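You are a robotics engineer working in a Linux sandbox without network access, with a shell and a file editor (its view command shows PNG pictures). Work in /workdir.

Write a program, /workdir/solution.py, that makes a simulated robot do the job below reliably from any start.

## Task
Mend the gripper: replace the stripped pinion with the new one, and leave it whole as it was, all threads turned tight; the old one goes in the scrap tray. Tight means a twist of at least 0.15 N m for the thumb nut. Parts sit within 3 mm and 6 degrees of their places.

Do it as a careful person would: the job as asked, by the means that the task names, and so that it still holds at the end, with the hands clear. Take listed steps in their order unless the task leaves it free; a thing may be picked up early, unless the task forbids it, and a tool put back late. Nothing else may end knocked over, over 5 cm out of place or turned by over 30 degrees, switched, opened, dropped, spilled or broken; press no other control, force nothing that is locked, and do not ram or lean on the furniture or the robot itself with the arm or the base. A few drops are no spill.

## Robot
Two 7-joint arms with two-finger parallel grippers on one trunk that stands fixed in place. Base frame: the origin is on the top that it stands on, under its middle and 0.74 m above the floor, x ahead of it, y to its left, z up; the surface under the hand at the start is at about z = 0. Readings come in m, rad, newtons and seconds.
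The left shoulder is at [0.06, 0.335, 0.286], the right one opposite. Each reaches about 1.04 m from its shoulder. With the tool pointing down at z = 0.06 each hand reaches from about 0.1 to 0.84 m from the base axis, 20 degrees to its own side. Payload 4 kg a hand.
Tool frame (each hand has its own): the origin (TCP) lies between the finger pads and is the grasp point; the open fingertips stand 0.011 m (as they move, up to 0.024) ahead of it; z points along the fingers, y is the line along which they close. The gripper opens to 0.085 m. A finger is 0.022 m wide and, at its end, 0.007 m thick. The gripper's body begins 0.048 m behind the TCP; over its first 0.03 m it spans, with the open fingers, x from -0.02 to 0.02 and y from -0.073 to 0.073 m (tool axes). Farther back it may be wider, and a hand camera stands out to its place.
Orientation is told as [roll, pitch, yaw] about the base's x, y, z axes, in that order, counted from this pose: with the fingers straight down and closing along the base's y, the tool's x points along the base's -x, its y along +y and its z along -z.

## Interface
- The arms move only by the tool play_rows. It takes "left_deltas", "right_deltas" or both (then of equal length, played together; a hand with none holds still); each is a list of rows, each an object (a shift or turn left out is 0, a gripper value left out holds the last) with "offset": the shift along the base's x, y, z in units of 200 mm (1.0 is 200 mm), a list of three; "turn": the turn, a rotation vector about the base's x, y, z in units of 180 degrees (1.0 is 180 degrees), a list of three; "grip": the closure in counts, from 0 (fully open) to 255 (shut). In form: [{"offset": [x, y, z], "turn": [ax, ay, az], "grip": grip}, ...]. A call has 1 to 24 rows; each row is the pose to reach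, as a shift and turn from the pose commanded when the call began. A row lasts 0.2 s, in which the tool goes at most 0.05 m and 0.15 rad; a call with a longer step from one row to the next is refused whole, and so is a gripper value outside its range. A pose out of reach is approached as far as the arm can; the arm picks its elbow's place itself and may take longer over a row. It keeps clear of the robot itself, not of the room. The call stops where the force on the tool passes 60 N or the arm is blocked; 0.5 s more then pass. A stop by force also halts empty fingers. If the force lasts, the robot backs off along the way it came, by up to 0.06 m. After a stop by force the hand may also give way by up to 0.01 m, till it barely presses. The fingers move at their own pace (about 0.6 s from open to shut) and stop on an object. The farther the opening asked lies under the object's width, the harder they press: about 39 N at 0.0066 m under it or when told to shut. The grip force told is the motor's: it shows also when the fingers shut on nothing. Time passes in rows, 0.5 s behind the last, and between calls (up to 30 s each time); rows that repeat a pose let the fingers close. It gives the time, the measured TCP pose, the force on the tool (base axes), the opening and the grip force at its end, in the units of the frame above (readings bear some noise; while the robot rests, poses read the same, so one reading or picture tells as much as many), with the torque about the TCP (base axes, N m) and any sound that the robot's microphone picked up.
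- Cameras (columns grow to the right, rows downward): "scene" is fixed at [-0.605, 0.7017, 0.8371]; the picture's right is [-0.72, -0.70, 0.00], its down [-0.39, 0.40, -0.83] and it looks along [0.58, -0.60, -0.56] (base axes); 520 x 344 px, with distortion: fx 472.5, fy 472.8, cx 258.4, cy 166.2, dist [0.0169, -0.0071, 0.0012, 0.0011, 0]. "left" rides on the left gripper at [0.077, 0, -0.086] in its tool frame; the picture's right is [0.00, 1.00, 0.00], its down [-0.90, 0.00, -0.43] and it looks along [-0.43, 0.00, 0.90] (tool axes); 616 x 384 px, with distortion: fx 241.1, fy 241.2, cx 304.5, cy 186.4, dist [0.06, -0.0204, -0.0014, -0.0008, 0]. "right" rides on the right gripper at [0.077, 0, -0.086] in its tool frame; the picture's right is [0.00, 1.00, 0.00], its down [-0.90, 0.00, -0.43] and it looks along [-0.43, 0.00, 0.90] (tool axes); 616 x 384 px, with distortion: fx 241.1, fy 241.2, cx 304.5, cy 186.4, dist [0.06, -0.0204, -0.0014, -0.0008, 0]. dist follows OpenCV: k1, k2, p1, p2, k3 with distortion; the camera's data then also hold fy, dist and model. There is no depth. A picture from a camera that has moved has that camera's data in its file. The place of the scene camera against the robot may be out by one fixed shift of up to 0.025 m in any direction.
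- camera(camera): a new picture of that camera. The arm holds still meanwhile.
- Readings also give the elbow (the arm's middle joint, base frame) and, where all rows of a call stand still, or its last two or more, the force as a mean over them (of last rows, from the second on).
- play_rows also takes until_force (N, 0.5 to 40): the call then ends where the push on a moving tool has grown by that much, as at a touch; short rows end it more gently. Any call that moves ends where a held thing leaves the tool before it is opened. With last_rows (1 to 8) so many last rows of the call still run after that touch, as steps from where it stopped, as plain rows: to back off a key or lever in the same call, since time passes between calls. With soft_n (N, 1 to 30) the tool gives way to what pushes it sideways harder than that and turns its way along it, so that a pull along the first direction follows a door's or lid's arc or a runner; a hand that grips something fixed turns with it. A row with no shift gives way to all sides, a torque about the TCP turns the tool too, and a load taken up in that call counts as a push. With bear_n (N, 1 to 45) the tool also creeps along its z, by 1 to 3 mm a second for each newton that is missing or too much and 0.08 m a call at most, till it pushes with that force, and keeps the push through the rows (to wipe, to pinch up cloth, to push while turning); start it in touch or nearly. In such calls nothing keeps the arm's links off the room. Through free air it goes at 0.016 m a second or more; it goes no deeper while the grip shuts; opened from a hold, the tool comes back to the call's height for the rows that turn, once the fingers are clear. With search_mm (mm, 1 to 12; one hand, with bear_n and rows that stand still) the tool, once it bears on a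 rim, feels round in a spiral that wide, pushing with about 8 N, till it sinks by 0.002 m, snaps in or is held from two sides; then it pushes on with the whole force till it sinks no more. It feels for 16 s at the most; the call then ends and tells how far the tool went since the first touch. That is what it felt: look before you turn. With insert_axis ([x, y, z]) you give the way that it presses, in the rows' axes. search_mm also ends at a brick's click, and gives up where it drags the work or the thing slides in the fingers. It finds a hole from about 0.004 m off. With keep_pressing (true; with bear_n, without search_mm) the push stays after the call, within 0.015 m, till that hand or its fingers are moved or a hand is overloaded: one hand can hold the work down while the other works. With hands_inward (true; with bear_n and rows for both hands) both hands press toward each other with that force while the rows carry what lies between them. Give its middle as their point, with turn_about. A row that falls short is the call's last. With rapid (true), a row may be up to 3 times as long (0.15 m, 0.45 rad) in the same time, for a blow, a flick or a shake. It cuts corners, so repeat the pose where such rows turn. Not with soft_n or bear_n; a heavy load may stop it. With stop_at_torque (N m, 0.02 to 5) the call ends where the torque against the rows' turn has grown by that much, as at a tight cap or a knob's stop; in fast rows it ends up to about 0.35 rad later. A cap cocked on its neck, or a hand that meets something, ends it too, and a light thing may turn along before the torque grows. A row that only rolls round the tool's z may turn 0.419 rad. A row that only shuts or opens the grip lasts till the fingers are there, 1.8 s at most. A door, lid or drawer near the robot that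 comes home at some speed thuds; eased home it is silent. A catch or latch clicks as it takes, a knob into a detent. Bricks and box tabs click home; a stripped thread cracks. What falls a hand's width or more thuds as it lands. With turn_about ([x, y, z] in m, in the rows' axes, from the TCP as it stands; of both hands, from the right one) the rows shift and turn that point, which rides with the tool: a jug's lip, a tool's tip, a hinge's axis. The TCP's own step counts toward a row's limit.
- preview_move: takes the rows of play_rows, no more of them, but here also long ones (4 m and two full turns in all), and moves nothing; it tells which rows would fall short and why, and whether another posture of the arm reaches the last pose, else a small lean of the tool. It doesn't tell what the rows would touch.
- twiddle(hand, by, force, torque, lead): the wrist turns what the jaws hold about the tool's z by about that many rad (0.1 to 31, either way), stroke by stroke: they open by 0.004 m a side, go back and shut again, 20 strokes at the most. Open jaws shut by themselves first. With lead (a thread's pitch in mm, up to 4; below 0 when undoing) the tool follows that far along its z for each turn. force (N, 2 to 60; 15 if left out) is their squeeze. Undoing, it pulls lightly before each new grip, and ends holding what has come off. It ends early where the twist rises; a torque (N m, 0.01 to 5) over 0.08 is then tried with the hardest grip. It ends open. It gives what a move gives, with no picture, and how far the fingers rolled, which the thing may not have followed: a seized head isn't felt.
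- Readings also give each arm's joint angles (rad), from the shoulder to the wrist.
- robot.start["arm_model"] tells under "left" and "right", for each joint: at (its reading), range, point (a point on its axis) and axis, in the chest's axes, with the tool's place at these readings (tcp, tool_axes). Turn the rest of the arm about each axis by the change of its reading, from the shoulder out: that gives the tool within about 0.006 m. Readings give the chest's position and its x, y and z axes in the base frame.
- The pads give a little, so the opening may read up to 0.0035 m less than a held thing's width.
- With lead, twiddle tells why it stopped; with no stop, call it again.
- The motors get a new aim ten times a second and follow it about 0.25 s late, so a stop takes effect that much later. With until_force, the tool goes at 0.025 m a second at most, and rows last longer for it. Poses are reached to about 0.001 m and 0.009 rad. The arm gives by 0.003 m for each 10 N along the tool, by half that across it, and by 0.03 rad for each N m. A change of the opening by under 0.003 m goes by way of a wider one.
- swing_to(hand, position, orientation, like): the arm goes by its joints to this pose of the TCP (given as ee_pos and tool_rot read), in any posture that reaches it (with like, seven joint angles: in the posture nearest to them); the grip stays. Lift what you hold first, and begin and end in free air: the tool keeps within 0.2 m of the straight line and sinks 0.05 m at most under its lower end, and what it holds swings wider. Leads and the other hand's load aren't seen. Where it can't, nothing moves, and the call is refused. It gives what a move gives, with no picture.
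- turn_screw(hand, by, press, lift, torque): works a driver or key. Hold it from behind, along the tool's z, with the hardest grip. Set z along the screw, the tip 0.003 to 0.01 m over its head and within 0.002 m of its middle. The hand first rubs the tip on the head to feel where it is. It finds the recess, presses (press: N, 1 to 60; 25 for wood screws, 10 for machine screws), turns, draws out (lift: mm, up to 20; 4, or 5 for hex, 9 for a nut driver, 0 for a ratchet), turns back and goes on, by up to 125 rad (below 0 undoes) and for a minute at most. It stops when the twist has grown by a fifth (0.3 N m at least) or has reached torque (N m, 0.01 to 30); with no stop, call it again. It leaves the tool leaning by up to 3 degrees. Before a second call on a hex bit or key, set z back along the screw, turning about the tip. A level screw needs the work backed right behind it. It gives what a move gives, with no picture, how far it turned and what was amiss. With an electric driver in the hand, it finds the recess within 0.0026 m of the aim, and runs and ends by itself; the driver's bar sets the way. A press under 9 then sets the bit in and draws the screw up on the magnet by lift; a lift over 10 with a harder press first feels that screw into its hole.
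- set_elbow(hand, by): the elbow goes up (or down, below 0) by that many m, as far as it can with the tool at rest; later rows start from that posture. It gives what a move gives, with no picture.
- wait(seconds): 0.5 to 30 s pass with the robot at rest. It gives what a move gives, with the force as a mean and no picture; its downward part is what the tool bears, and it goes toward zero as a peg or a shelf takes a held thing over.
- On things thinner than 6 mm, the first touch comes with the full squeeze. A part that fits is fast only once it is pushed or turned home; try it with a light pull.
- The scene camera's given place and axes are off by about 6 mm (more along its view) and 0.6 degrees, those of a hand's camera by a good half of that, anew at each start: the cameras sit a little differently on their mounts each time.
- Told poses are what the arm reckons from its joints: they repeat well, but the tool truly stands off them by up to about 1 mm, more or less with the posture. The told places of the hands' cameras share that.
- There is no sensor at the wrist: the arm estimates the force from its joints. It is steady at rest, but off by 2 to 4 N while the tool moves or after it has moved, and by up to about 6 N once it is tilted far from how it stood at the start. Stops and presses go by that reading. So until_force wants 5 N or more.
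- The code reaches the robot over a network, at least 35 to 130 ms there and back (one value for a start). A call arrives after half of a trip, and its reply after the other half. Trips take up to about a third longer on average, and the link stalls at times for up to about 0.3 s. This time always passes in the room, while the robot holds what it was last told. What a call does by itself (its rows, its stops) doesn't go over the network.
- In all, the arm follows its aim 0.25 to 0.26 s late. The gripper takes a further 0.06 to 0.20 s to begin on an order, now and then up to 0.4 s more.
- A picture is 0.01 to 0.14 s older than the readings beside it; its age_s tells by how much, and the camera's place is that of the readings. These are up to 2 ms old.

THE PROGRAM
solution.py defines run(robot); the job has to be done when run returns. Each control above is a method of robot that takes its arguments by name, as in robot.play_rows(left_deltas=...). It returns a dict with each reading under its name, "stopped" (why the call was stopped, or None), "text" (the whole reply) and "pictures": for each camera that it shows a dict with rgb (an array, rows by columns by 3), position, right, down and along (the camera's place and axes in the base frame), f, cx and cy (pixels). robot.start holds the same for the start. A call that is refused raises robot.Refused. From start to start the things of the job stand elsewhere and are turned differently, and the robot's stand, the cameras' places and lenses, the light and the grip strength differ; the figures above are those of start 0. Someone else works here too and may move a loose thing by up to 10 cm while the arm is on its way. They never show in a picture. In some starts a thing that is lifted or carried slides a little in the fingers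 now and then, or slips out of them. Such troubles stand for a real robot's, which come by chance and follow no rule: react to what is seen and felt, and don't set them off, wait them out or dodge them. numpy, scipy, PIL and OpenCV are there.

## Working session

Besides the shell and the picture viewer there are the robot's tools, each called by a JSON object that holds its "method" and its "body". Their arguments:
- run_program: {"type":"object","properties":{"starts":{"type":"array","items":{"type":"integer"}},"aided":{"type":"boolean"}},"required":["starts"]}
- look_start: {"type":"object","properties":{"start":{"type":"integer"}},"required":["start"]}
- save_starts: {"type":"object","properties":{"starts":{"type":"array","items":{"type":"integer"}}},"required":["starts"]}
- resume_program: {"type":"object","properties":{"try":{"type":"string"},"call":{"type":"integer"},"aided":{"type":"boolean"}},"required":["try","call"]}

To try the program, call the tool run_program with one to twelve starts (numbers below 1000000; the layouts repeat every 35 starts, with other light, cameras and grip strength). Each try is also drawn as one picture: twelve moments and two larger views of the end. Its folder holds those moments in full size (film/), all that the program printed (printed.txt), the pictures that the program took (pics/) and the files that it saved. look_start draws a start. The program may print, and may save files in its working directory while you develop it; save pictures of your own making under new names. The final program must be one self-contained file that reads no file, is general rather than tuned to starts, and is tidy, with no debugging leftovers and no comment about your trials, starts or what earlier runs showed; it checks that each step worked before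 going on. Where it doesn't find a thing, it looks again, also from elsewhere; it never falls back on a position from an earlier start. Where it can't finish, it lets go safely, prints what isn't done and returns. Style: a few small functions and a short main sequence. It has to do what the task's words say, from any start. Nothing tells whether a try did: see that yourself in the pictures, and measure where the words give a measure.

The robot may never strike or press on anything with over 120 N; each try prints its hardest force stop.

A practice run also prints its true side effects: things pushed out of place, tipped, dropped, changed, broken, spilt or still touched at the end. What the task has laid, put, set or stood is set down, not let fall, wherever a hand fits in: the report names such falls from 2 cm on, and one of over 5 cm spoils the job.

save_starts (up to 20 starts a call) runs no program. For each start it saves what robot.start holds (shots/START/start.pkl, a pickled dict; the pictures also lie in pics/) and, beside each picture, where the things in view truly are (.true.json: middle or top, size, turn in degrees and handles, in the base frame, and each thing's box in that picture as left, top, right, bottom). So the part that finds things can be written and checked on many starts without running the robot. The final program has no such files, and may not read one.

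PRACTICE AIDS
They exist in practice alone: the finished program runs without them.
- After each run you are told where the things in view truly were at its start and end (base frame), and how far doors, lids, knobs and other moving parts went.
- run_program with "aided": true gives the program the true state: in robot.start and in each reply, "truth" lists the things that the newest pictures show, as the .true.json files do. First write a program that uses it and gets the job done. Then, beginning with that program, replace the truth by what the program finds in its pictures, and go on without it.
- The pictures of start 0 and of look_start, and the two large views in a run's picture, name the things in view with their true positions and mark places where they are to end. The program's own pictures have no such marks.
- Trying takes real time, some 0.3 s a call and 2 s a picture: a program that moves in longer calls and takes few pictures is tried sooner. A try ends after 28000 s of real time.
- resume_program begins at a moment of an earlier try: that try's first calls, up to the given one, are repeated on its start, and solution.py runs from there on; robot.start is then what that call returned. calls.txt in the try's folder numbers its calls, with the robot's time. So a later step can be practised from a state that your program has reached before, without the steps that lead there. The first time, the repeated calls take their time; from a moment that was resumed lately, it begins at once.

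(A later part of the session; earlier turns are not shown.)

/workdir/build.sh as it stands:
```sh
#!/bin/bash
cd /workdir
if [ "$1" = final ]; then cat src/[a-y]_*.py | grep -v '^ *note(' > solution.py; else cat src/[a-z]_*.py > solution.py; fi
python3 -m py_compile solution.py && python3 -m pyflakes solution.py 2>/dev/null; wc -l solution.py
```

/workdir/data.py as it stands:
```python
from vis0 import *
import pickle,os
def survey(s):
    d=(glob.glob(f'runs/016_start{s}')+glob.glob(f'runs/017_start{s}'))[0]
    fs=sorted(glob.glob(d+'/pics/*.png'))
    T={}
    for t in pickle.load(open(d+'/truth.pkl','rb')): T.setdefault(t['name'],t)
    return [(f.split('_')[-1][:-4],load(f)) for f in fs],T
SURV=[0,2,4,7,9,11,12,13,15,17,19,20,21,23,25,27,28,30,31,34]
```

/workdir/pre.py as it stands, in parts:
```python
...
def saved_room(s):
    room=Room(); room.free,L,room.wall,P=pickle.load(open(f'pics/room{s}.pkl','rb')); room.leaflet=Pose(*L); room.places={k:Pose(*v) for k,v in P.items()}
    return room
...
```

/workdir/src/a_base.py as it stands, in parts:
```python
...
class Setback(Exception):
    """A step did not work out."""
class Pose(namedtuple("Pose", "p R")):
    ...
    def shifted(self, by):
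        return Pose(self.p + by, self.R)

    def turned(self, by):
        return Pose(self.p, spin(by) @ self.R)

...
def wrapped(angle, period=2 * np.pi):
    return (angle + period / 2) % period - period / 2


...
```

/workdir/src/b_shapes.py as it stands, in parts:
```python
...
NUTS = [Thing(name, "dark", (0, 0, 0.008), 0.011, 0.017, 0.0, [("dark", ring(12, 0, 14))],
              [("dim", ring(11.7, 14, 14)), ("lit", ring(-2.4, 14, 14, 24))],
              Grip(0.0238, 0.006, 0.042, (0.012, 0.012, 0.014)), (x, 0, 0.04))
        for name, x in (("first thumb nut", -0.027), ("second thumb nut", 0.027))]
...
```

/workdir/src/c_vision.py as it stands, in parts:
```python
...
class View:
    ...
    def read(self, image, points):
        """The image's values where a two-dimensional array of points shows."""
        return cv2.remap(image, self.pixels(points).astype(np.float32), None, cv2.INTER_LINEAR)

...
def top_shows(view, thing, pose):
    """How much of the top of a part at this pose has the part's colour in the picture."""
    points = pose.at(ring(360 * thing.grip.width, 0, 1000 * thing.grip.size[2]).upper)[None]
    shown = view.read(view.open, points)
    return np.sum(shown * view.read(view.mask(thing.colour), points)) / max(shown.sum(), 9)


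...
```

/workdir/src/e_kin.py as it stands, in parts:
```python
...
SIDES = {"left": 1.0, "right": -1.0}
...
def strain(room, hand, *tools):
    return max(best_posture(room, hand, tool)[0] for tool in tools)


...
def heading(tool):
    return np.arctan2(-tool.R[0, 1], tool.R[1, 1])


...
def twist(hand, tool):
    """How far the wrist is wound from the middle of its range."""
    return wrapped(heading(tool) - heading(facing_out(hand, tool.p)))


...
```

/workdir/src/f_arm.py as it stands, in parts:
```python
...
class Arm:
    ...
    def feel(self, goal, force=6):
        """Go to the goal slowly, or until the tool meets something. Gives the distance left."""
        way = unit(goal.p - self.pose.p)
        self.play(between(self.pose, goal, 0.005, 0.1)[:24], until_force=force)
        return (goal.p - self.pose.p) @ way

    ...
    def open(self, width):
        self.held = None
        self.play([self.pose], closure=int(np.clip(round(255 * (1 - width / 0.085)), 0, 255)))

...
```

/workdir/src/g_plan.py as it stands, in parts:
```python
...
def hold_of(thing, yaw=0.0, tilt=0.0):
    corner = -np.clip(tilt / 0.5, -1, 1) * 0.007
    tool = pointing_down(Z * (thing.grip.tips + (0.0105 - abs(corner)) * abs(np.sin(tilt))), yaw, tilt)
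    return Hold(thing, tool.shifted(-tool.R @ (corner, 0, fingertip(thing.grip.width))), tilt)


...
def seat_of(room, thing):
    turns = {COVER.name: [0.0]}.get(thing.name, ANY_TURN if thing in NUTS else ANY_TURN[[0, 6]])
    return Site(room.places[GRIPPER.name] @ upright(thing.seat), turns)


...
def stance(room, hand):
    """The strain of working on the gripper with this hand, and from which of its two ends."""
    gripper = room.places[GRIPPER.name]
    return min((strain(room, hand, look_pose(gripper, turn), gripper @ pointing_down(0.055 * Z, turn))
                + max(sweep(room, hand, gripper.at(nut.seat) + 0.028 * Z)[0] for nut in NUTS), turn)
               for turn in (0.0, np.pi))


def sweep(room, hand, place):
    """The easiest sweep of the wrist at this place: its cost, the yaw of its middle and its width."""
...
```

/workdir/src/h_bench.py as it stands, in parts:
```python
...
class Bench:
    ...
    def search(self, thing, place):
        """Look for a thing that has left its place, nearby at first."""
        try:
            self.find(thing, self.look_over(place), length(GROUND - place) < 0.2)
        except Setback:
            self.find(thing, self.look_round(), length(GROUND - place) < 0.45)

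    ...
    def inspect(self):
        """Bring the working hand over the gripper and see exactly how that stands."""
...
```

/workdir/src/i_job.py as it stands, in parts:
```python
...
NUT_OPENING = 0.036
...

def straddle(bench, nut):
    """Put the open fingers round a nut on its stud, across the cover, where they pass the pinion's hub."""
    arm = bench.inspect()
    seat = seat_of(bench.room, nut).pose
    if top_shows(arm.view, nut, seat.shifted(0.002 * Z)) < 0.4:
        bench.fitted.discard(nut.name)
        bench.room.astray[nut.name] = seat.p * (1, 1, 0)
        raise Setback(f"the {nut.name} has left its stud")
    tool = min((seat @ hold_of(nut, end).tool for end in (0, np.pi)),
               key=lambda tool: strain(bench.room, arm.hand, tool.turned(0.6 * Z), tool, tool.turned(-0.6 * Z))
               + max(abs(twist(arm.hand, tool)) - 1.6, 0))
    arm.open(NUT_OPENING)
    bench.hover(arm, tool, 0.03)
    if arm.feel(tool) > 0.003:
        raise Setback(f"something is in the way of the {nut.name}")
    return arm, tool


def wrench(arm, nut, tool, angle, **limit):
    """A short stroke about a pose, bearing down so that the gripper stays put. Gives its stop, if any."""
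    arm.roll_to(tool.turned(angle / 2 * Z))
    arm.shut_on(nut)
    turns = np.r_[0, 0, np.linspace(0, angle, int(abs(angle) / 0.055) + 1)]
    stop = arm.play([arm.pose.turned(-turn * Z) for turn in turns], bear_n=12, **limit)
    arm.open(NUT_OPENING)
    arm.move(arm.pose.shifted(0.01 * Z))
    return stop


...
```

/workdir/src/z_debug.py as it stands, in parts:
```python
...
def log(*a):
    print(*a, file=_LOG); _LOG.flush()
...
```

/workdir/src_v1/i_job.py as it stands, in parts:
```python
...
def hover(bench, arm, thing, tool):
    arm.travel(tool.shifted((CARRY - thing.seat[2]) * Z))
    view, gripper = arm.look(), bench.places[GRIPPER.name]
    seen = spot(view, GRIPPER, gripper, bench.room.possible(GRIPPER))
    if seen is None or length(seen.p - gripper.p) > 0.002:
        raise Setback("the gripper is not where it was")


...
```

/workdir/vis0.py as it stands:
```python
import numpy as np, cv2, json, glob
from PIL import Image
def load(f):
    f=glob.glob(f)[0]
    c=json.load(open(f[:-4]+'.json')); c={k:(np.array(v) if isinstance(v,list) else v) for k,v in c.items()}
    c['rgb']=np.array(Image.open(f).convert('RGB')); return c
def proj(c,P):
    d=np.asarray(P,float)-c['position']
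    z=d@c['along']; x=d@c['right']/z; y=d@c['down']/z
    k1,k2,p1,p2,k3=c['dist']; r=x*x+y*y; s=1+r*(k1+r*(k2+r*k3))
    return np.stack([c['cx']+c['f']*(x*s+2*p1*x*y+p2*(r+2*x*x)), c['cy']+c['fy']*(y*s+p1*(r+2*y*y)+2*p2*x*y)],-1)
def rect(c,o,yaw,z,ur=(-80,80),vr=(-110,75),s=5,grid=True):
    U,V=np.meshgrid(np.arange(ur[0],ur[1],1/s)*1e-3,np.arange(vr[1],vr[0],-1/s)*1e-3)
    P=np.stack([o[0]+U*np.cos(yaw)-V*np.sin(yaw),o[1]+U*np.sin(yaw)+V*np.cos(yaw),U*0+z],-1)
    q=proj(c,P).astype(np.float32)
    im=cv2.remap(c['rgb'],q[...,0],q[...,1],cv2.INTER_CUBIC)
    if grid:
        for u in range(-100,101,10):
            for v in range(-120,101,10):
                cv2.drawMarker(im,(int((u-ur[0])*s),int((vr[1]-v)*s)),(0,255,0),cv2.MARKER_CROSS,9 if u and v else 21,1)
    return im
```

View /workdir/pics/a.png

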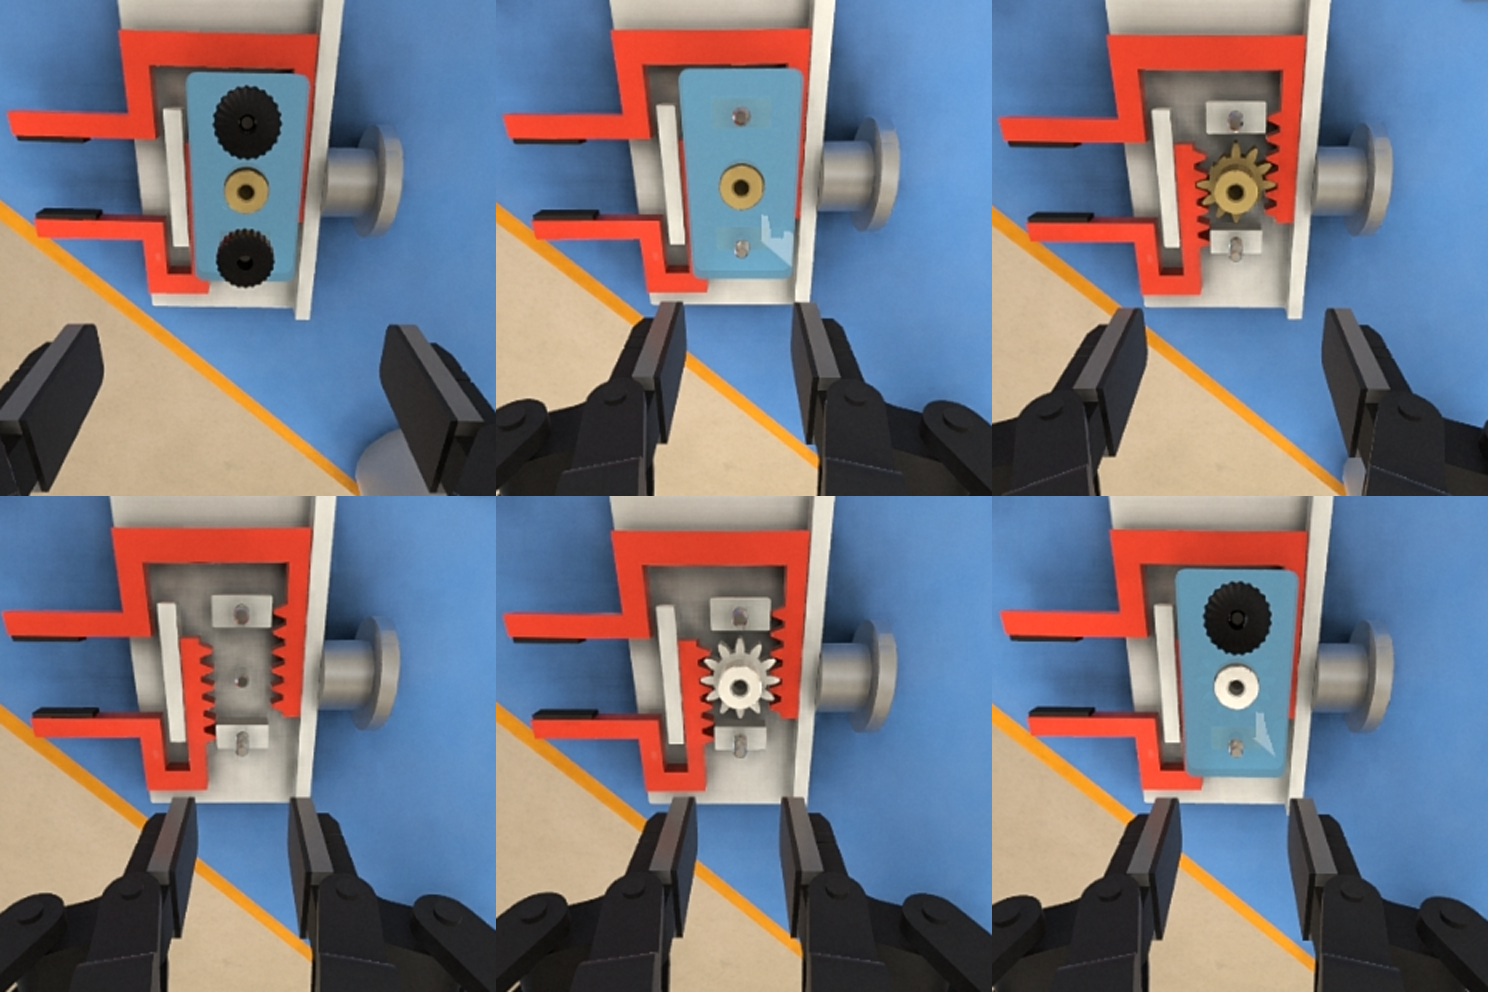

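```bash
cd /workdir && python3 - <<'E'
import re
p='src/i_job.py'; s=open(p).read()
old=s[s.index('def straddle'):s.index('def wrench')]
new='''def across_cover(room, hand, nut):
    """The tool's pose on the seated nut for short strokes; across the cover the fingers pass the pinion's hub."""
    def cost(yaw):
        tools = [seat @ hold_of(nut, yaw + turn).tool for turn in (-0.6, 0, 0.6)]
        wound = max(abs(twist(hand, tool)) for tool in tools)
        return strain(room, hand, *tools) + 4 * max(wound - 2.5, 0) + 0.1 * wound + 1.5 * np.sin(yaw) ** 2

    seat = seat_of(room, nut).pose
    return seat @ hold_of(nut, min(np.arange(24) * np.pi / 12, key=cost)).tool


def straddle(bench, nut):
    """Put the open fingers round a nut on its stud."""
    arm = bench.inspect()
    seat = seat_of(bench.room, nut).pose
    if top_shows(arm.view, nut, seat.shifted(0.002 * Z)) < 0.4:
        bench.fitted.discard(nut.name)
        bench.room.astray[nut.name] = seat.p * (1, 1, 0)
        raise Setback(f"the {nut.name} has left its stud")
    tool = across_cover(bench.room, arm.hand, nut)
    arm.open(NUT_OPENING)
    bench.hover(arm, tool, 0.03)
    if arm.feel(tool) > 0.003:
        raise Setback(f"something is in the way of the {nut.name}")
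    return arm, tool


'''
s=s.replace(old,new); open(p,'w').write(s)
E
./build.sh; cat > t.py <<'E'
from pre import *
for s in range(35):
    try: room=saved_room(s)
    except Exception as e: print(s,'none'); continue
    c,end,hand=min((*stance(room,h),h) for h in SIDES)
    g=room.places['gripper']; out=[]
    for nut in NUTS:
        t=across_cover(room,hand,nut); sw=sweep(room,hand,t.p)
        out.append(f"off {wrapped(heading(t)-g.yaw,np.pi):5.2f} tw {twist(hand,t):5.2f} st {strain(room,hand,t.turned(.6*Z),t,t.turned(-.6*Z)):.2f} sweep {sw[0]:.2f} {sw[2]}")
    print(s,hand,f'{c:.2f}',*out,sep=' | ')
E
python3 t.py
```

```text
1485 solution.py
0 | left | 0.23 | off  0.00 tw -0.14 st 0.09 sweep 0.13 3.0 | off  0.00 tw -0.12 st 0.07 sweep 0.11 3.0
1 none
2 | left | 1.50 | off  0.00 tw -0.47 st 0.28 sweep 0.30 3.0 | off  0.00 tw -0.57 st 0.89 sweep 0.91 3.0
3 none
4 | left | 1.11 | off -0.26 tw  0.82 st 0.51 sweep 0.86 3.0 | off  0.00 tw  0.97 st 0.13 sweep 0.14 3.0
5 none
6 none
7 | right | 0.31 | off  0.00 tw -0.02 st 0.09 sweep 0.13 3.0 | off  0.00 tw -0.02 st 0.17 sweep 0.21 3.0
8 none
9 | left | 0.81 | off  0.00 tw -0.66 st 0.16 sweep 0.16 3.0 | off  0.52 tw -0.08 st 0.56 sweep 0.58 2.0
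10 none
11 | right | 0.77 | off  0.00 tw  0.68 st 0.12 sweep 0.12 3.0 | off -0.52 tw  0.10 st 0.59 sweep 0.56 2.0
12 | left | 0.30 | off  0.00 tw  0.64 st 0.09 sweep 0.11 3.0 | off  0.00 tw  0.72 st 0.18 sweep 0.19 3.0
13 | left | 1.05 | off  0.00 tw -1.36 st 0.18 sweep 0.22 3.0 | off  0.00 tw -1.26 st 0.30 sweep 0.88 3.0
14 none
15 | left | 0.32 | off  0.00 tw -0.87 st 0.13 sweep 0.15 3.0 | off  0.00 tw -0.78 st 0.13 sweep 0.14 3.0
16 none
17 | right | 0.21 | off  0.00 tw  0.28 st 0.07 sweep 0.11 3.0 | off  0.00 tw  0.25 st 0.08 sweep 0.12 3.0
18 none
19 | left | 0.21 | off  0.00 tw  0.48 st 0.09 sweep 0.12 3.0 | off  0.00 tw  0.43 st 0.08 sweep 0.11 3.0
20 | left | 0.74 | off  0.00 tw  0.52 st 0.18 sweep 0.19 3.0 | off  0.00 tw  0.47 st 0.28 sweep 0.60 2.0
21 | right | 0.67 | off  0.00 tw  0.31 st 0.10 sweep 0.12 3.0 | off  0.26 tw  0.54 st 0.53 sweep 0.52 2.0
22 none
23 | left | 0.21 | off  0.00 tw -0.36 st 0.08 sweep 0.12 3.0 | off  0.00 tw -0.39 st 0.07 sweep 0.11 3.0
24 none
25 | right | 0.45 | off  0.00 tw -0.07 st 0.08 sweep 0.12 3.0 | off  0.00 tw -0.08 st 0.30 sweep 0.30 3.0
26 none
27 | right | 0.24 | off  0.00 tw  1.36 st 0.13 sweep 0.11 3.0 | off  0.00 tw  1.26 st 0.13 sweep 0.12 3.0
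28 | right | 0.70 | off -0.26 tw  0.59 st 0.21 sweep 0.18 3.0 | off  0.00 tw  0.74 st 0.41 sweep 0.46 3.0
29 none
30 | right | 1.66 | off  0.00 tw  0.30 st 0.28 sweep 0.32 3.0 | off  0.79 tw  1.05 st 0.69 sweep 1.20 1.5
31 | right | 0.19 | off -0.00 tw -0.34 st 0.08 sweep 0.11 3.0 | off -0.00 tw -0.31 st 0.07 sweep 0.11 3.0
32 none
33 none
34 | left | 0.35 | off  0.00 tw -1.38 st 0.20 sweep 0.12 3.0 | off  0.26 tw -0.99 st 0.19 sweep 0.21 3.0
```

{"method": "run_program", "body": {"starts": [30,9,13,27,0,1,5,6,8,10,11,14], "aided": true}}

```text
start 30: the program ran to its end; ended at 1024 s after 234 calls; force stops 0; side effects: none; picture: runs/025_start30/film.png
truly, at the start (base frame, m): gripper body middle [0.046, 0.155, 0.025], turned 107.0 degrees; short rack finger middle [0.099, 0.191, 0.025], turned 107.0 degrees; long rack finger middle [0.091, 0.148, 0.025], turned 107.0 degrees; window cover middle [0.052, 0.157, 0.036], turned 107.0 degrees; thumb nut middle [0.06, 0.131, 0.047], turned 107.0 degrees; thumb nut middle [0.044, 0.183, 0.047], turned 107.0 degrees; stripped pinion middle [0.052, 0.157, 0.032], turned 107.0 degrees; scrap tray top [0.018, -0.143, 0.004], turned 111.0 degrees
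truly, at the end (base frame, m): gripper body middle [0.045, 0.209, 0.025], turned -80.0 degrees; short rack finger middle [-0.011, 0.182, 0.025], turned -82.0 degrees; long rack finger middle [0.002, 0.218, 0.025], turned -81.0 degrees; new pinion middle [-0.091, 0.082, 0.012], turned -5.0 degrees; window cover middle [0.04, 0.207, 0.036], turned -81.0 degrees; thumb nut middle [-0.084, 0.189, 0.007], turned 156.0 degrees; thumb nut middle [0.044, 0.181, 0.053], turned -79.0 degrees; stripped pinion middle [0.039, 0.207, 0.032], turned -88.0 degrees; scrap tray top [0.018, -0.143, 0.004], turned 111.0 degrees
Setback: the second thumb nut does not come off
Setback: swing_to was refused: it found no way there; nothing moved
Setback: swing_to was refused: it found no way there; nothing moved
Setback: swing_to was refused: it found no way there; nothing moved
Setback: swing_to was refused: it found no way there; nothing moved
Not done: take off the second thumb nut; take off the cover; put the old pinion in the scrap tray; fit the new pinion; put the cover back; screw the first thumb nut tight; screw the second thumb nut tight; look at the work
t 1023.2 cpu 20

start 9: the program ran to its end; ended at 1621 s after 722 calls; force stops 0; side effects: none; picture: runs/025_start9/film.png
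truly, at the start (base frame, m): gripper body middle [0.208, -0.223, 0.025], turned -112.0 degrees; short rack finger middle [0.145, -0.218, 0.025], turned -112.0 degrees; long rack finger middle [0.177, -0.189, 0.025], turned -112.0 degrees; new pinion middle [-0.05, -0.495, 0.012], turned 118.0 degrees; window cover middle [0.202, -0.221, 0.036], turned -112.0 degrees; thumb nut middle [0.213, -0.196, 0.047], turned -112.0 degrees; thumb nut middle [0.192, -0.246, 0.047], turned -112.0 degrees; stripped pinion middle [0.202, -0.221, 0.032], turned -112.0 degrees; scrap tray top [0.17, 0.008, 0.004], turned -93.0 degrees; leaflet middle [0.44, -0.414, 0.133], turned -93.0 degrees; scrap tray middle [0.17, 0.008, 0.015], turned -93.0 degrees
truly, at the end (base frame, m): gripper body middle [0.208, -0.22, 0.025], turned -111.0 degrees; short rack finger middle [0.145, -0.216, 0.025], turned -111.0 degrees; long rack finger middle [0.177, -0.186, 0.025], turned -111.0 degrees; new pinion middle [0.202, -0.217, 0.032], turned -112.0 degrees; window cover middle [0.202, -0.217, 0.035], turned -111.0 degrees; thumb nut middle [0.212, -0.192, 0.047], turned -4.0 degrees; thumb nut middle [0.193, -0.243, 0.047], turned -61.0 degrees; stripped pinion middle [0.171, 0.007, 0.016], turned -60.0 degrees; scrap tray top [0.17, 0.008, 0.004], turned -93.0 degrees; scrap tray middle [0.17, 0.008, 0.015], turned -93.0 degrees; leaflet middle [0.44, -0.414, 0.133], turned -93.0 degrees
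truly, parts that move: stapler arm turns from 0 (shut) to 9 (open) degrees: -0 at the start, -0 to -0 on the way, -0 at the end
Setback: the new pinion could not be made out
Setback: the new pinion could not be made out
Setback: the left arm was stopped: left hand out of reach, approached as far as the arm can
Setback: the new pinion could not be made out
The gripper is mended.
t 1621.3 cpu 76

start 13: the program ran to its end; ended at 1451 s after 512 calls; force stops 0; side effects: none; picture: runs/025_start13/film.png
truly, at the start (base frame, m): gripper body middle [0.097, -0.161, 0.025], turned -161.0 degrees; short rack finger middle [0.059, -0.11, 0.025], turned -161.0 degrees; long rack finger middle [0.102, -0.116, 0.025], turned -161.0 degrees; new pinion middle [-0.057, -0.246, 0.012], turned -53.0 degrees; window cover middle [0.095, -0.155, 0.036], turned -161.0 degrees; thumb nut middle [0.121, -0.146, 0.047], turned -161.0 degrees; thumb nut middle [0.07, -0.164, 0.047], turned -161.0 degrees; stripped pinion middle [0.095, -0.155, 0.032], turned -161.0 degrees; scrap tray top [0.091, 0.149, 0.004], turned -69.0 degrees; leaflet middle [0.379, -0.075, 0.133], turned -83.0 degrees; hex key set middle [0.454, -0.69, 0.014], turned 115.0 degrees
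truly, at the end (base frame, m): gripper body middle [0.091, -0.157, 0.025], turned -163.0 degrees; short rack finger middle [0.054, -0.105, 0.025], turned -162.0 degrees; long rack finger middle [0.097, -0.112, 0.025], turned -163.0 degrees; new pinion middle [0.089, -0.151, 0.032], turned -134.0 degrees; window cover middle [0.09, -0.151, 0.035], turned -164.0 degrees; thumb nut middle [0.115, -0.143, 0.047], turned -60.0 degrees; thumb nut middle [0.064, -0.158, 0.047], turned 10.0 degrees; stripped pinion middle [0.09, 0.149, 0.016], turned -89.0 degrees; scrap tray top [0.091, 0.149, 0.004], turned -69.0 degrees; leaflet middle [0.379, -0.075, 0.133], turned -83.0 degrees
The gripper is mended.
t 1450.9 cpu 36

start 27: the program ran to its end; ended at 673 s after 208 calls; force stops 0; side effects: gr pinion is still touched; picture: runs/025_start27/film.png
truly, at the start (base frame, m): gripper body middle [0.181, 0.122, 0.025], turned 150.0 degrees; short rack finger middle [0.194, 0.184, 0.025], turned 150.0 degrees; long rack finger middle [0.219, 0.148, 0.025], turned 150.0 degrees; new pinion middle [-0.042, 0.31, 0.012], turned -3.0 degrees; window cover middle [0.184, 0.127, 0.036], turned 150.0 degrees; thumb nut middle [0.208, 0.114, 0.047], turned 150.0 degrees; thumb nut middle [0.161, 0.141, 0.047], turned 150.0 degrees; stripped pinion middle [0.184, 0.127, 0.032], turned 150.0 degrees; scrap tray top [0.206, -0.074, 0.004], turned 101.0 degrees; scrap tray middle [0.206, -0.074, 0.015], turned 101.0 degrees
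truly, at the end (base frame, m): gripper body middle [0.181, 0.121, 0.025], turned 151.0 degrees; short rack finger middle [0.194, 0.183, 0.025], turned 151.0 degrees; long rack finger middle [0.218, 0.147, 0.025], turned 150.0 degrees; new pinion middle [-0.122, 0.229, 0.345], turned -3.0 degrees; window cover middle [0.251, 0.299, 0.005], turned 61.0 degrees; thumb nut middle [0.283, 0.06, 0.007], turned -113.0 degrees; thumb nut middle [0.061, 0.155, 0.007], turned -103.0 degrees; stripped pinion middle [0.205, -0.074, 0.016], turned 30.0 degrees; scrap tray top [0.206, -0.074, 0.004], turned 101.0 degrees; leaflet middle [-0.202, 0.068, 0.133], turned 92.0 degrees
Setback: swing_to was refused: it found no way there; nothing moved
Setback: swing_to was refused: it found no way there; nothing moved
Setback: swing_to was refused: it found no way there; nothing moved
Setback: swing_to was refused: it found no way there; nothing moved
Setback: swing_to was refused: it found no way there; nothing moved
Setback: swing_to was refused: it found no way there; nothing moved
Setback: swing_to was refused: it found no way there; nothing moved
Not done: fit the new pinion; put the cover back; screw the first thumb nut tight; screw the second thumb nut tight; look at the work
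t 671.6 cpu 32

start 0: the program ran to its end; ended at 1290 s after 527 calls; force stops 0; side effects: none; picture: runs/025_start0/film.png
truly, at the start (base frame, m): gripper body middle [0.207, -0.061, 0.025], turned -78.0 degrees; short rack finger middle [0.151, -0.093, 0.025], turned -78.0 degrees; long rack finger middle [0.162, -0.05, 0.025], turned -78.0 degrees; new pinion middle [0.154, -0.287, 0.012], turned 72.0 degrees; window cover middle [0.2, -0.062, 0.036], turned -78.0 degrees; thumb nut middle [0.195, -0.036, 0.047], turned -78.0 degrees; thumb nut middle [0.206, -0.089, 0.047], turned -78.0 degrees; stripped pinion middle [0.2, -0.062, 0.032], turned -78.0 degrees; scrap tray top [0.02, 0.184, 0.004], turned -87.0 degrees; leaflet middle [0.46, -0.137, 0.133], turned -84.0 degrees; calculator middle [0.483, 0.45, 0.01], turned -98.0 degrees
truly, at the end (base frame, m): gripper body middle [0.207, -0.055, 0.025], turned -75.0 degrees; short rack finger middle [0.152, -0.086, 0.025], turned -75.0 degrees; long rack finger middle [0.163, -0.05, 0.025], turned -75.0 degrees; new pinion middle [0.2, -0.056, 0.032], turned 63.0 degrees; window cover middle [0.201, -0.057, 0.035], turned -75.0 degrees; thumb nut middle [0.193, -0.03, 0.047], turned 37.0 degrees; thumb nut middle [0.207, -0.082, 0.047], turned 29.0 degrees; stripped pinion middle [0.02, 0.183, 0.016], turned 105.0 degrees; scrap tray top [0.02, 0.184, 0.004], turned -87.0 degrees; leaflet middle [0.46, -0.137, 0.133], turned -84.0 degrees
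Setback: the fingers missed the old pinion
The gripper is mended.
t 1290.5 cpu 44

start 1: the program ran to its end; ended at 1220 s after 472 calls; force stops 0; side effects: none; picture: runs/025_start1/film.png
truly, at the start (base frame, m): gripper body middle [0.146, -0.136, 0.025], turned -125.0 degrees; short rack finger middle [0.085, -0.117, 0.025], turned -125.0 degrees; long rack finger middle [0.123, -0.096, 0.025], turned -125.0 degrees; new pinion middle [0.234, -0.378, 0.012], turned -138.0 degrees; window cover middle [0.141, -0.133, 0.036], turned -125.0 degrees; thumb nut middle [0.156, -0.11, 0.047], turned -125.0 degrees; thumb nut middle [0.125, -0.155, 0.047], turned -125.0 degrees; stripped pinion middle [0.141, -0.133, 0.032], turned -125.0 degrees; scrap tray top [0.153, 0.062, 0.004], turned -78.0 degrees; leaflet middle [0.436, -0.194, 0.133], turned -77.0 degrees; scrap tray middle [0.153, 0.062, 0.015], turned -78.0 degrees; hex key set middle [0.504, -0.64, 0.014], turned 115.0 degrees
truly, at the end (base frame, m): gripper body middle [0.148, -0.139, 0.025], turned -123.0 degrees; short rack finger middle [0.087, -0.122, 0.025], turned -124.0 degrees; long rack finger middle [0.124, -0.1, 0.025], turned -123.0 degrees; new pinion middle [0.143, -0.136, 0.032], turned 177.0 degrees; window cover middle [0.143, -0.136, 0.035], turned -123.0 degrees; thumb nut middle [0.158, -0.113, 0.047], turned -14.0 degrees; thumb nut middle [0.128, -0.158, 0.047], turned 11.0 degrees; stripped pinion middle [0.153, 0.061, 0.016], turned -13.0 degrees; scrap tray top [0.153, 0.062, 0.004], turned -78.0 degrees; scrap tray middle [0.153, 0.062, 0.015], turned -78.0 degrees; leaflet middle [0.436, -0.194, 0.133], turned -77.0 degrees
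Setback: the fingers missed the second thumb nut
The gripper is mended.
t 1220.2 cpu 34

start 5: the program ran to its end; ended at 1184 s after 464 calls; force stops 0; side effects: none; picture: runs/025_start5/film.png
truly, at the start (base frame, m): gripper body middle [0.177, -0.136, 0.025], turned -65.0 degrees; short rack finger middle [0.13, -0.18, 0.025], turned -65.0 degrees; long rack finger middle [0.131, -0.136, 0.025], turned -65.0 degrees; new pinion middle [0.213, 0.088, 0.012], turned 137.0 degrees; window cover middle [0.171, -0.139, 0.036], turned -65.0 degrees; thumb nut middle [0.159, -0.114, 0.047], turned -65.0 degrees; thumb nut middle [0.182, -0.163, 0.047], turned -65.0 degrees; scrap tray top [0.029, 0.147, 0.004], turned -118.0 degrees; hex key set middle [0.504, -0.54, 0.014], turned 115.0 degrees; leaflet middle [0.386, -0.018, 0.133], turned -91.0 degrees; safety goggles middle [0.594, -0.95, 0.037], turned -80.0 degrees
truly, at the end (base frame, m): gripper body middle [0.178, -0.133, 0.025], turned -60.0 degrees; short rack finger middle [0.136, -0.18, 0.025], turned -60.0 degrees; long rack finger middle [0.133, -0.137, 0.025], turned -60.0 degrees; new pinion middle [0.173, -0.136, 0.032], turned 148.0 degrees; window cover middle [0.173, -0.137, 0.035], turned -60.0 degrees; thumb nut middle [0.159, -0.113, 0.047], turned 51.0 degrees; thumb nut middle [0.187, -0.159, 0.047], turned 44.0 degrees; stripped pinion middle [0.031, 0.148, 0.016], turned -60.0 degrees; scrap tray top [0.029, 0.147, 0.004], turned -118.0 degrees; leaflet middle [0.386, -0.018, 0.133], turned -91.0 degrees
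The gripper is mended.
t 1183.7 cpu 38

start 6: the program ran to its end; ended at 1401 s after 550 calls; force stops 0; side effects: none; picture: runs/025_start6/film.png
truly, at the start (base frame, m): gripper body middle [0.223, -0.208, 0.025], turned -101.0 degrees; short rack finger middle [0.159, -0.216, 0.025], turned -101.0 degrees; long rack finger middle [0.186, -0.181, 0.025], turned -101.0 degrees; new pinion middle [0.2, -0.073, 0.012], turned -5.0 degrees; window cover middle [0.217, -0.207, 0.036], turned -101.0 degrees; thumb nut middle [0.221, -0.181, 0.047], turned -101.0 degrees; thumb nut middle [0.212, -0.234, 0.047], turned -101.0 degrees; stripped pinion middle [0.217, -0.207, 0.032], turned -101.0 degrees; scrap tray top [0.151, 0.113, 0.004], turned -108.0 degrees; leaflet middle [0.462, -0.072, 0.133], turned -92.0 degrees; hex key set middle [0.504, -0.64, 0.014], turned 115.0 degrees; scrap tray middle [0.151, 0.113, 0.015], turned -108.0 degrees
truly, at the end (base frame, m): gripper body middle [0.221, -0.198, 0.025], turned -97.0 degrees; short rack finger middle [0.158, -0.21, 0.025], turned -97.0 degrees; long rack finger middle [0.182, -0.175, 0.025], turned -97.0 degrees; new pinion middle [0.214, -0.197, 0.032], turned -38.0 degrees; window cover middle [0.215, -0.197, 0.035], turned -97.0 degrees; thumb nut middle [0.217, -0.171, 0.047], turned -169.0 degrees; thumb nut middle [0.211, -0.224, 0.047], turned 25.0 degrees; stripped pinion middle [0.151, 0.114, 0.016], turned -29.0 degrees; scrap tray top [0.151, 0.113, 0.004], turned -108.0 degrees; leaflet middle [0.462, -0.072, 0.133], turned -92.0 degrees
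Setback: the cover does not go in
Setback: the second thumb nut slipped out of the fingers
The gripper is mended.
t 1401.0 cpu 41

start 8: the program ran to its end; ended at 3263 s after 2088 calls; force stops 0; side effects: none; picture: runs/025_start8/film.png
truly, at the start (base frame, m): gripper body middle [0.171, -0.061, 0.025], turned -89.0 degrees; short rack finger middle [0.11, -0.082, 0.025], turned -89.0 degrees; long rack finger middle [0.129, -0.043, 0.025], turned -89.0 degrees; new pinion middle [0.106, -0.206, 0.012], turned 70.0 degrees; window cover middle [0.164, -0.062, 0.036], turned -89.0 degrees; thumb nut middle [0.164, -0.035, 0.047], turned -89.0 degrees; thumb nut middle [0.165, -0.089, 0.047], turned -89.0 degrees; stripped pinion middle [0.164, -0.062, 0.032], turned -89.0 degrees; leaflet middle [0.445, -0.111, 0.133], turned -84.0 degrees; scrap tray middle [0.196, 0.187, 0.015], turned -101.0 degrees; calculator middle [0.483, 0.45, 0.01], turned -98.0 degrees; hex key set middle [0.504, -0.64, 0.014], turned 115.0 degrees
truly, at the end (base frame, m): gripper body middle [0.178, -0.065, 0.025], turned -95.0 degrees; short rack finger middle [0.116, -0.075, 0.025], turned -96.0 degrees; long rack finger middle [0.137, -0.044, 0.025], turned -96.0 degrees; new pinion middle [0.171, -0.064, 0.032], turned 14.0 degrees; window cover middle [0.171, -0.065, 0.035], turned -95.0 degrees; thumb nut middle [0.174, -0.038, 0.047], turned -11.0 degrees; thumb nut middle [0.169, -0.091, 0.047], turned -30.0 degrees; leaflet middle [0.445, -0.111, 0.133], turned -84.0 degrees; scrap tray middle [0.196, 0.187, 0.015], turned -101.0 degrees
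Setback: the first thumb nut does not get tight
Setback: the second thumb nut does not get tight
Setback: the second thumb nut does not get tight
Setback: the second thumb nut does not get tight
Setback: the second thumb nut does not get tight
Setback: the second thumb nut does not get tight
Not done: screw the second thumb nut tight; look at the work
t 3262.9 cpu 49

start 10: the program ran to its end; ended at 1400 s after 618 calls; force stops 0; side effects: none; picture: runs/025_start10/film.png
truly, at the start (base frame, m): gripper body middle [0.177, -0.011, 0.025], turned -66.0 degrees; short rack finger middle [0.13, -0.053, 0.025], turned -66.0 degrees; long rack finger middle [0.132, -0.01, 0.025], turned -66.0 degrees; new pinion middle [0.113, -0.167, 0.012], turned 75.0 degrees; window cover middle [0.171, -0.013, 0.036], turned -66.0 degrees; thumb nut middle [0.161, 0.011, 0.047], turned -66.0 degrees; thumb nut middle [0.182, -0.038, 0.047], turned -66.0 degrees; stripped pinion middle [0.171, -0.013, 0.032], turned -66.0 degrees; scrap tray top [0.185, 0.182, 0.004], turned -119.0 degrees; leaflet middle [0.421, -0.112, 0.133], turned -87.0 degrees; calculator middle [0.484, 0.45, 0.01], turned -98.0 degrees; scrap tray middle [0.185, 0.182, 0.015], turned -119.0 degrees
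truly, at the end (base frame, m): gripper body middle [0.18, -0.014, 0.025], turned -65.0 degrees; short rack finger middle [0.133, -0.056, 0.025], turned -65.0 degrees; long rack finger middle [0.134, -0.014, 0.025], turned -65.0 degrees; new pinion middle [0.174, -0.016, 0.032], turned 114.0 degrees; window cover middle [0.174, -0.016, 0.035], turned -65.0 degrees; thumb nut middle [0.162, 0.008, 0.047], turned 38.0 degrees; thumb nut middle [0.185, -0.041, 0.047], turned -23.0 degrees; stripped pinion middle [0.185, 0.181, 0.016], turned -120.0 degrees; scrap tray top [0.185, 0.182, 0.004], turned -119.0 degrees; leaflet middle [0.421, -0.112, 0.133], turned -87.0 degrees; scrap tray middle [0.185, 0.182, 0.015], turned -119.0 degrees
Setback: the fingers missed the second thumb nut
The gripper is mended.
t 1400.3 cpu 36

start 11: the program ran to its end; ended at 1434 s after 472 calls; force stops 0; side effects: none; picture: runs/025_start11/film.png
truly, at the start (base frame, m): gripper body middle [0.191, 0.2, 0.025], turned 113.0 degrees; short rack finger middle [0.239, 0.241, 0.025], turned 113.0 degrees; long rack finger middle [0.236, 0.198, 0.025], turned 113.0 degrees; new pinion middle [0.066, 0.127, 0.012], turned 123.0 degrees; window cover middle [0.197, 0.202, 0.036], turned 113.0 degrees; thumb nut middle [0.207, 0.177, 0.047], turned 113.0 degrees; thumb nut middle [0.186, 0.227, 0.047], turned 113.0 degrees; stripped pinion middle [0.197, 0.202, 0.032], turned 113.0 degrees; scrap tray top [0.235, -0.098, 0.004], turned 107.0 degrees; scrap tray middle [0.235, -0.098, 0.015], turned 107.0 degrees
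truly, at the end (base frame, m): gripper body middle [0.188, 0.195, 0.025], turned 119.0 degrees; short rack finger middle [0.232, 0.241, 0.025], turned 118.0 degrees; long rack finger middle [0.233, 0.198, 0.025], turned 119.0 degrees; new pinion middle [0.193, 0.198, 0.032], turned -152.0 degrees; window cover middle [0.194, 0.198, 0.035], turned 118.0 degrees; thumb nut middle [0.207, 0.175, 0.047], turned -132.0 degrees; thumb nut middle [0.181, 0.222, 0.047], turned 130.0 degrees; stripped pinion middle [0.235, -0.096, 0.016], turned 59.0 degrees; scrap tray top [0.235, -0.098, 0.004], turned 107.0 degrees
The gripper is mended.
t 1434.3 cpu 31

start 14: the program ran to its end; ended at 1301 s after 522 calls; force stops 0; side effects: none; picture: runs/025_start14/film.png
truly, at the start (base frame, m): gripper body middle [0.195, -0.023, 0.025], turned -115.0 degrees; short rack finger middle [0.132, -0.014, 0.025], turned -115.0 degrees; long rack finger middle [0.166, 0.013, 0.025], turned -115.0 degrees; new pinion middle [0.022, -0.214, 0.012], turned 42.0 degrees; window cover middle [0.189, -0.02, 0.036], turned -115.0 degrees; thumb nut middle [0.201, 0.005, 0.047], turned -115.0 degrees; thumb nut middle [0.178, -0.044, 0.047], turned -115.0 degrees; stripped pinion middle [0.189, -0.02, 0.032], turned -115.0 degrees; scrap tray top [0.214, 0.259, 0.004], turned -91.0 degrees; leaflet middle [0.444, -0.023, 0.133], turned -84.0 degrees; scrap tray middle [0.214, 0.259, 0.015], turned -91.0 degrees; calculator middle [0.483, 0.55, 0.01], turned -98.0 degrees
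truly, at the end (base frame, m): gripper body middle [0.198, -0.019, 0.025], turned -112.0 degrees; short rack finger middle [0.135, -0.013, 0.025], turned -111.0 degrees; long rack finger middle [0.165, 0.012, 0.025], turned -111.0 degrees; new pinion middle [0.191, -0.016, 0.032], turned 122.0 degrees; window cover middle [0.192, -0.016, 0.035], turned -111.0 degrees; thumb nut middle [0.202, 0.009, 0.047], turned -100.0 degrees; thumb nut middle [0.182, -0.041, 0.047], turned 174.0 degrees; stripped pinion middle [0.215, 0.257, 0.016], turned 120.0 degrees; scrap tray top [0.214, 0.259, 0.004], turned -91.0 degrees; leaflet middle [0.444, -0.023, 0.133], turned -84.0 degrees; scrap tray middle [0.214, 0.259, 0.015], turned -91.0 degrees
The gripper is mended.
t 1300.7 cpu 40
```

```bash
cd /workdir && cat > r.py <<'E'
"""rack shifts along a run, from the truth in the log"""
import re,sys,glob,numpy as np
for f in sorted(glob.glob(f'runs/{sys.argv[1]}*/log.txt')):
    first=last=None; step=''; out=[]
    for l in open(f):
        if '====' in l: step=l[5:].split(' t=')[0][:32]
        g=re.search(r'#(\d+) pic .*?gripper (\[[^]]*\]) y(-?\d+) short ra(\[[^]]*\]) y-?\d+ long rac(\[[^]]*\])',l)
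        if g:
            b,s,k=(np.array(eval(g.group(i))) for i in (2,4,5)); a=np.radians(int(g.group(3))); u=np.array([np.cos(a),np.sin(a),0])
            cur=np.array([(s-b)@u,(k-b)@u])*1000
            if first is None: first=last=cur
            if abs(cur-last).max()>2: out.append(f'#{n}-{g.group(1)} {step}: {(cur-first).round(1)}')
            last=cur; n=g.group(1)
    print(f.split('/')[1],(last-first).round(1),*out)
E
python3 r.py 025; python3 r.py 024; grep -B12 -A2 'SETBACK' runs/025_start0/log.txt | sed -E 's/gripper \[.*(stripped[^ ]* [^ ]* [^ ]* y[^ ]*).*/\1/' | cut -c1-200
```

```text
025_start0 [-3.9  3.9] #260-272 put the cover back: [-3.   3.4]
025_start1 [-0.5 -0.1]
025_start10 [-1.1 -0.2]
025_start11 [-0.1  0.2]
025_start13 [0.9 0.5]
025_start14 [-0.4  4. ] #400-442 screw the second thumb nut tight: [-0.3  3.4]
025_start27 [-1.1  0.2]
025_start30 [-2.1  3.5] #86-221 SETBACK the second thumb nut doe: [-2.1  3.5]
025_start5 [-0.3  0.4]
025_start6 [-0.5  1.4]
025_start8 [-4.6  1.4]
025_start9 [-0.1 -0.7]
024_start12 [-0.7 -0.7]
024_start17 [-1.3  0.4]
024_start2 [-0.1  0.5]
024_start20 [-0.9  2.2] #287-295 screw the first thumb nut tight: [2.4 2.1] #308-350 screw the first thumb nut tight: [-0.9  1.5]
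024_start23 [0.8 1.1]
024_start30 [0. 1.]
024_start4 [-0.1  0.1]
024_start7 [0.3 1.2]
  #183 t574.3 swing r  p[0.3204, -0.4697, 0.4003] r[-0.014, 0.007, 1.924] w0.0404 F[-1.7, -2.0, -2.3] Mz-0.03 q7 -0.782 
  #184 t577.2 swing r  p[0.3574, -0.3081, 0.3867] r[-0.013, 0.002, 2.119] w0.0404 F[0.8, -0.5, 0.4] Mz-0.12 q7 -1.196 
  #185 t580.0 swing r  p[0.2998, -0.1479, 0.3697] r[0.0, 0.004, 2.313] w0.0404 F[0.5, -1.9, -0.5] Mz-0.02 q7 -1.637 
  #187 t582.0 play_ r  p[0.3003, -0.1484, 0.1152] r[0.004, 0.004, 2.313] w0.0404 F[-0.1, 0.9, 0.0] Mz0.05 q7 -0.822 
  #188 pic right stripped[0.3, -0.149, 0.012] y-48
     spot old pinion [ 0.3   -0.148  0.   ] -> [ 0.3008 -0.1493  0.    ] -47.3
  #189 t583.2 play_ r  p[0.3004, -0.1492, 0.0806] r[0.003, 0.002, 2.323] w0.0404 F[1.0, 0.0, -0.8] Mz-0.12 q7 -0.688 
  #190 pic right stripped[0.3, -0.149, 0.012] y-48
     spot old pinion [ 0.3008 -0.1493  0.    ] -> [ 0.3005 -0.1492  0.    ] -47.3
  #191 t584.3 play_ r  p[0.301, -0.1493, 0.0652] r[0.002, 0.002, 2.321] w0.0404 F[0.7, 0.6, 0.6] Mz-0.07 q7 -0.628 
  #192 t586.1 play_ r {'until_force': 6} p[0.3001, -0.1492, 0.0359] r[0.0, 0.0, 2.314] w0.0404 F[0.2, -1.6, -0.7] Mz-0.04 q7 -0.503 
  #193 t587.2 play_ r  p[0.3002, -0.1492, 0.0358] r[0.0, 0.002, 2.314] w0.0 F[-0.5, -0.8, -0.3] Mz-0.03 q7 -0.501 
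==== SETBACK the fingers missed the old pinion t=587.2 cpu=28 fitter=left
  #194 t588.7 play_ r  p[0.3002, -0.1493, 0.0358] r[0.0, 0.002, 2.314] w0.008 F[-0.7, -0.7, -0.1] Mz-0.01 q7 -0.501 
  #195 t589.8 play_ r  p[0.3005, -0.1498, 0.0962] r[-0.003, 0.002, 2.314] w0.008 F[0.6, -0.7, -1.9] Mz-0.15 q7 -0.752 
```

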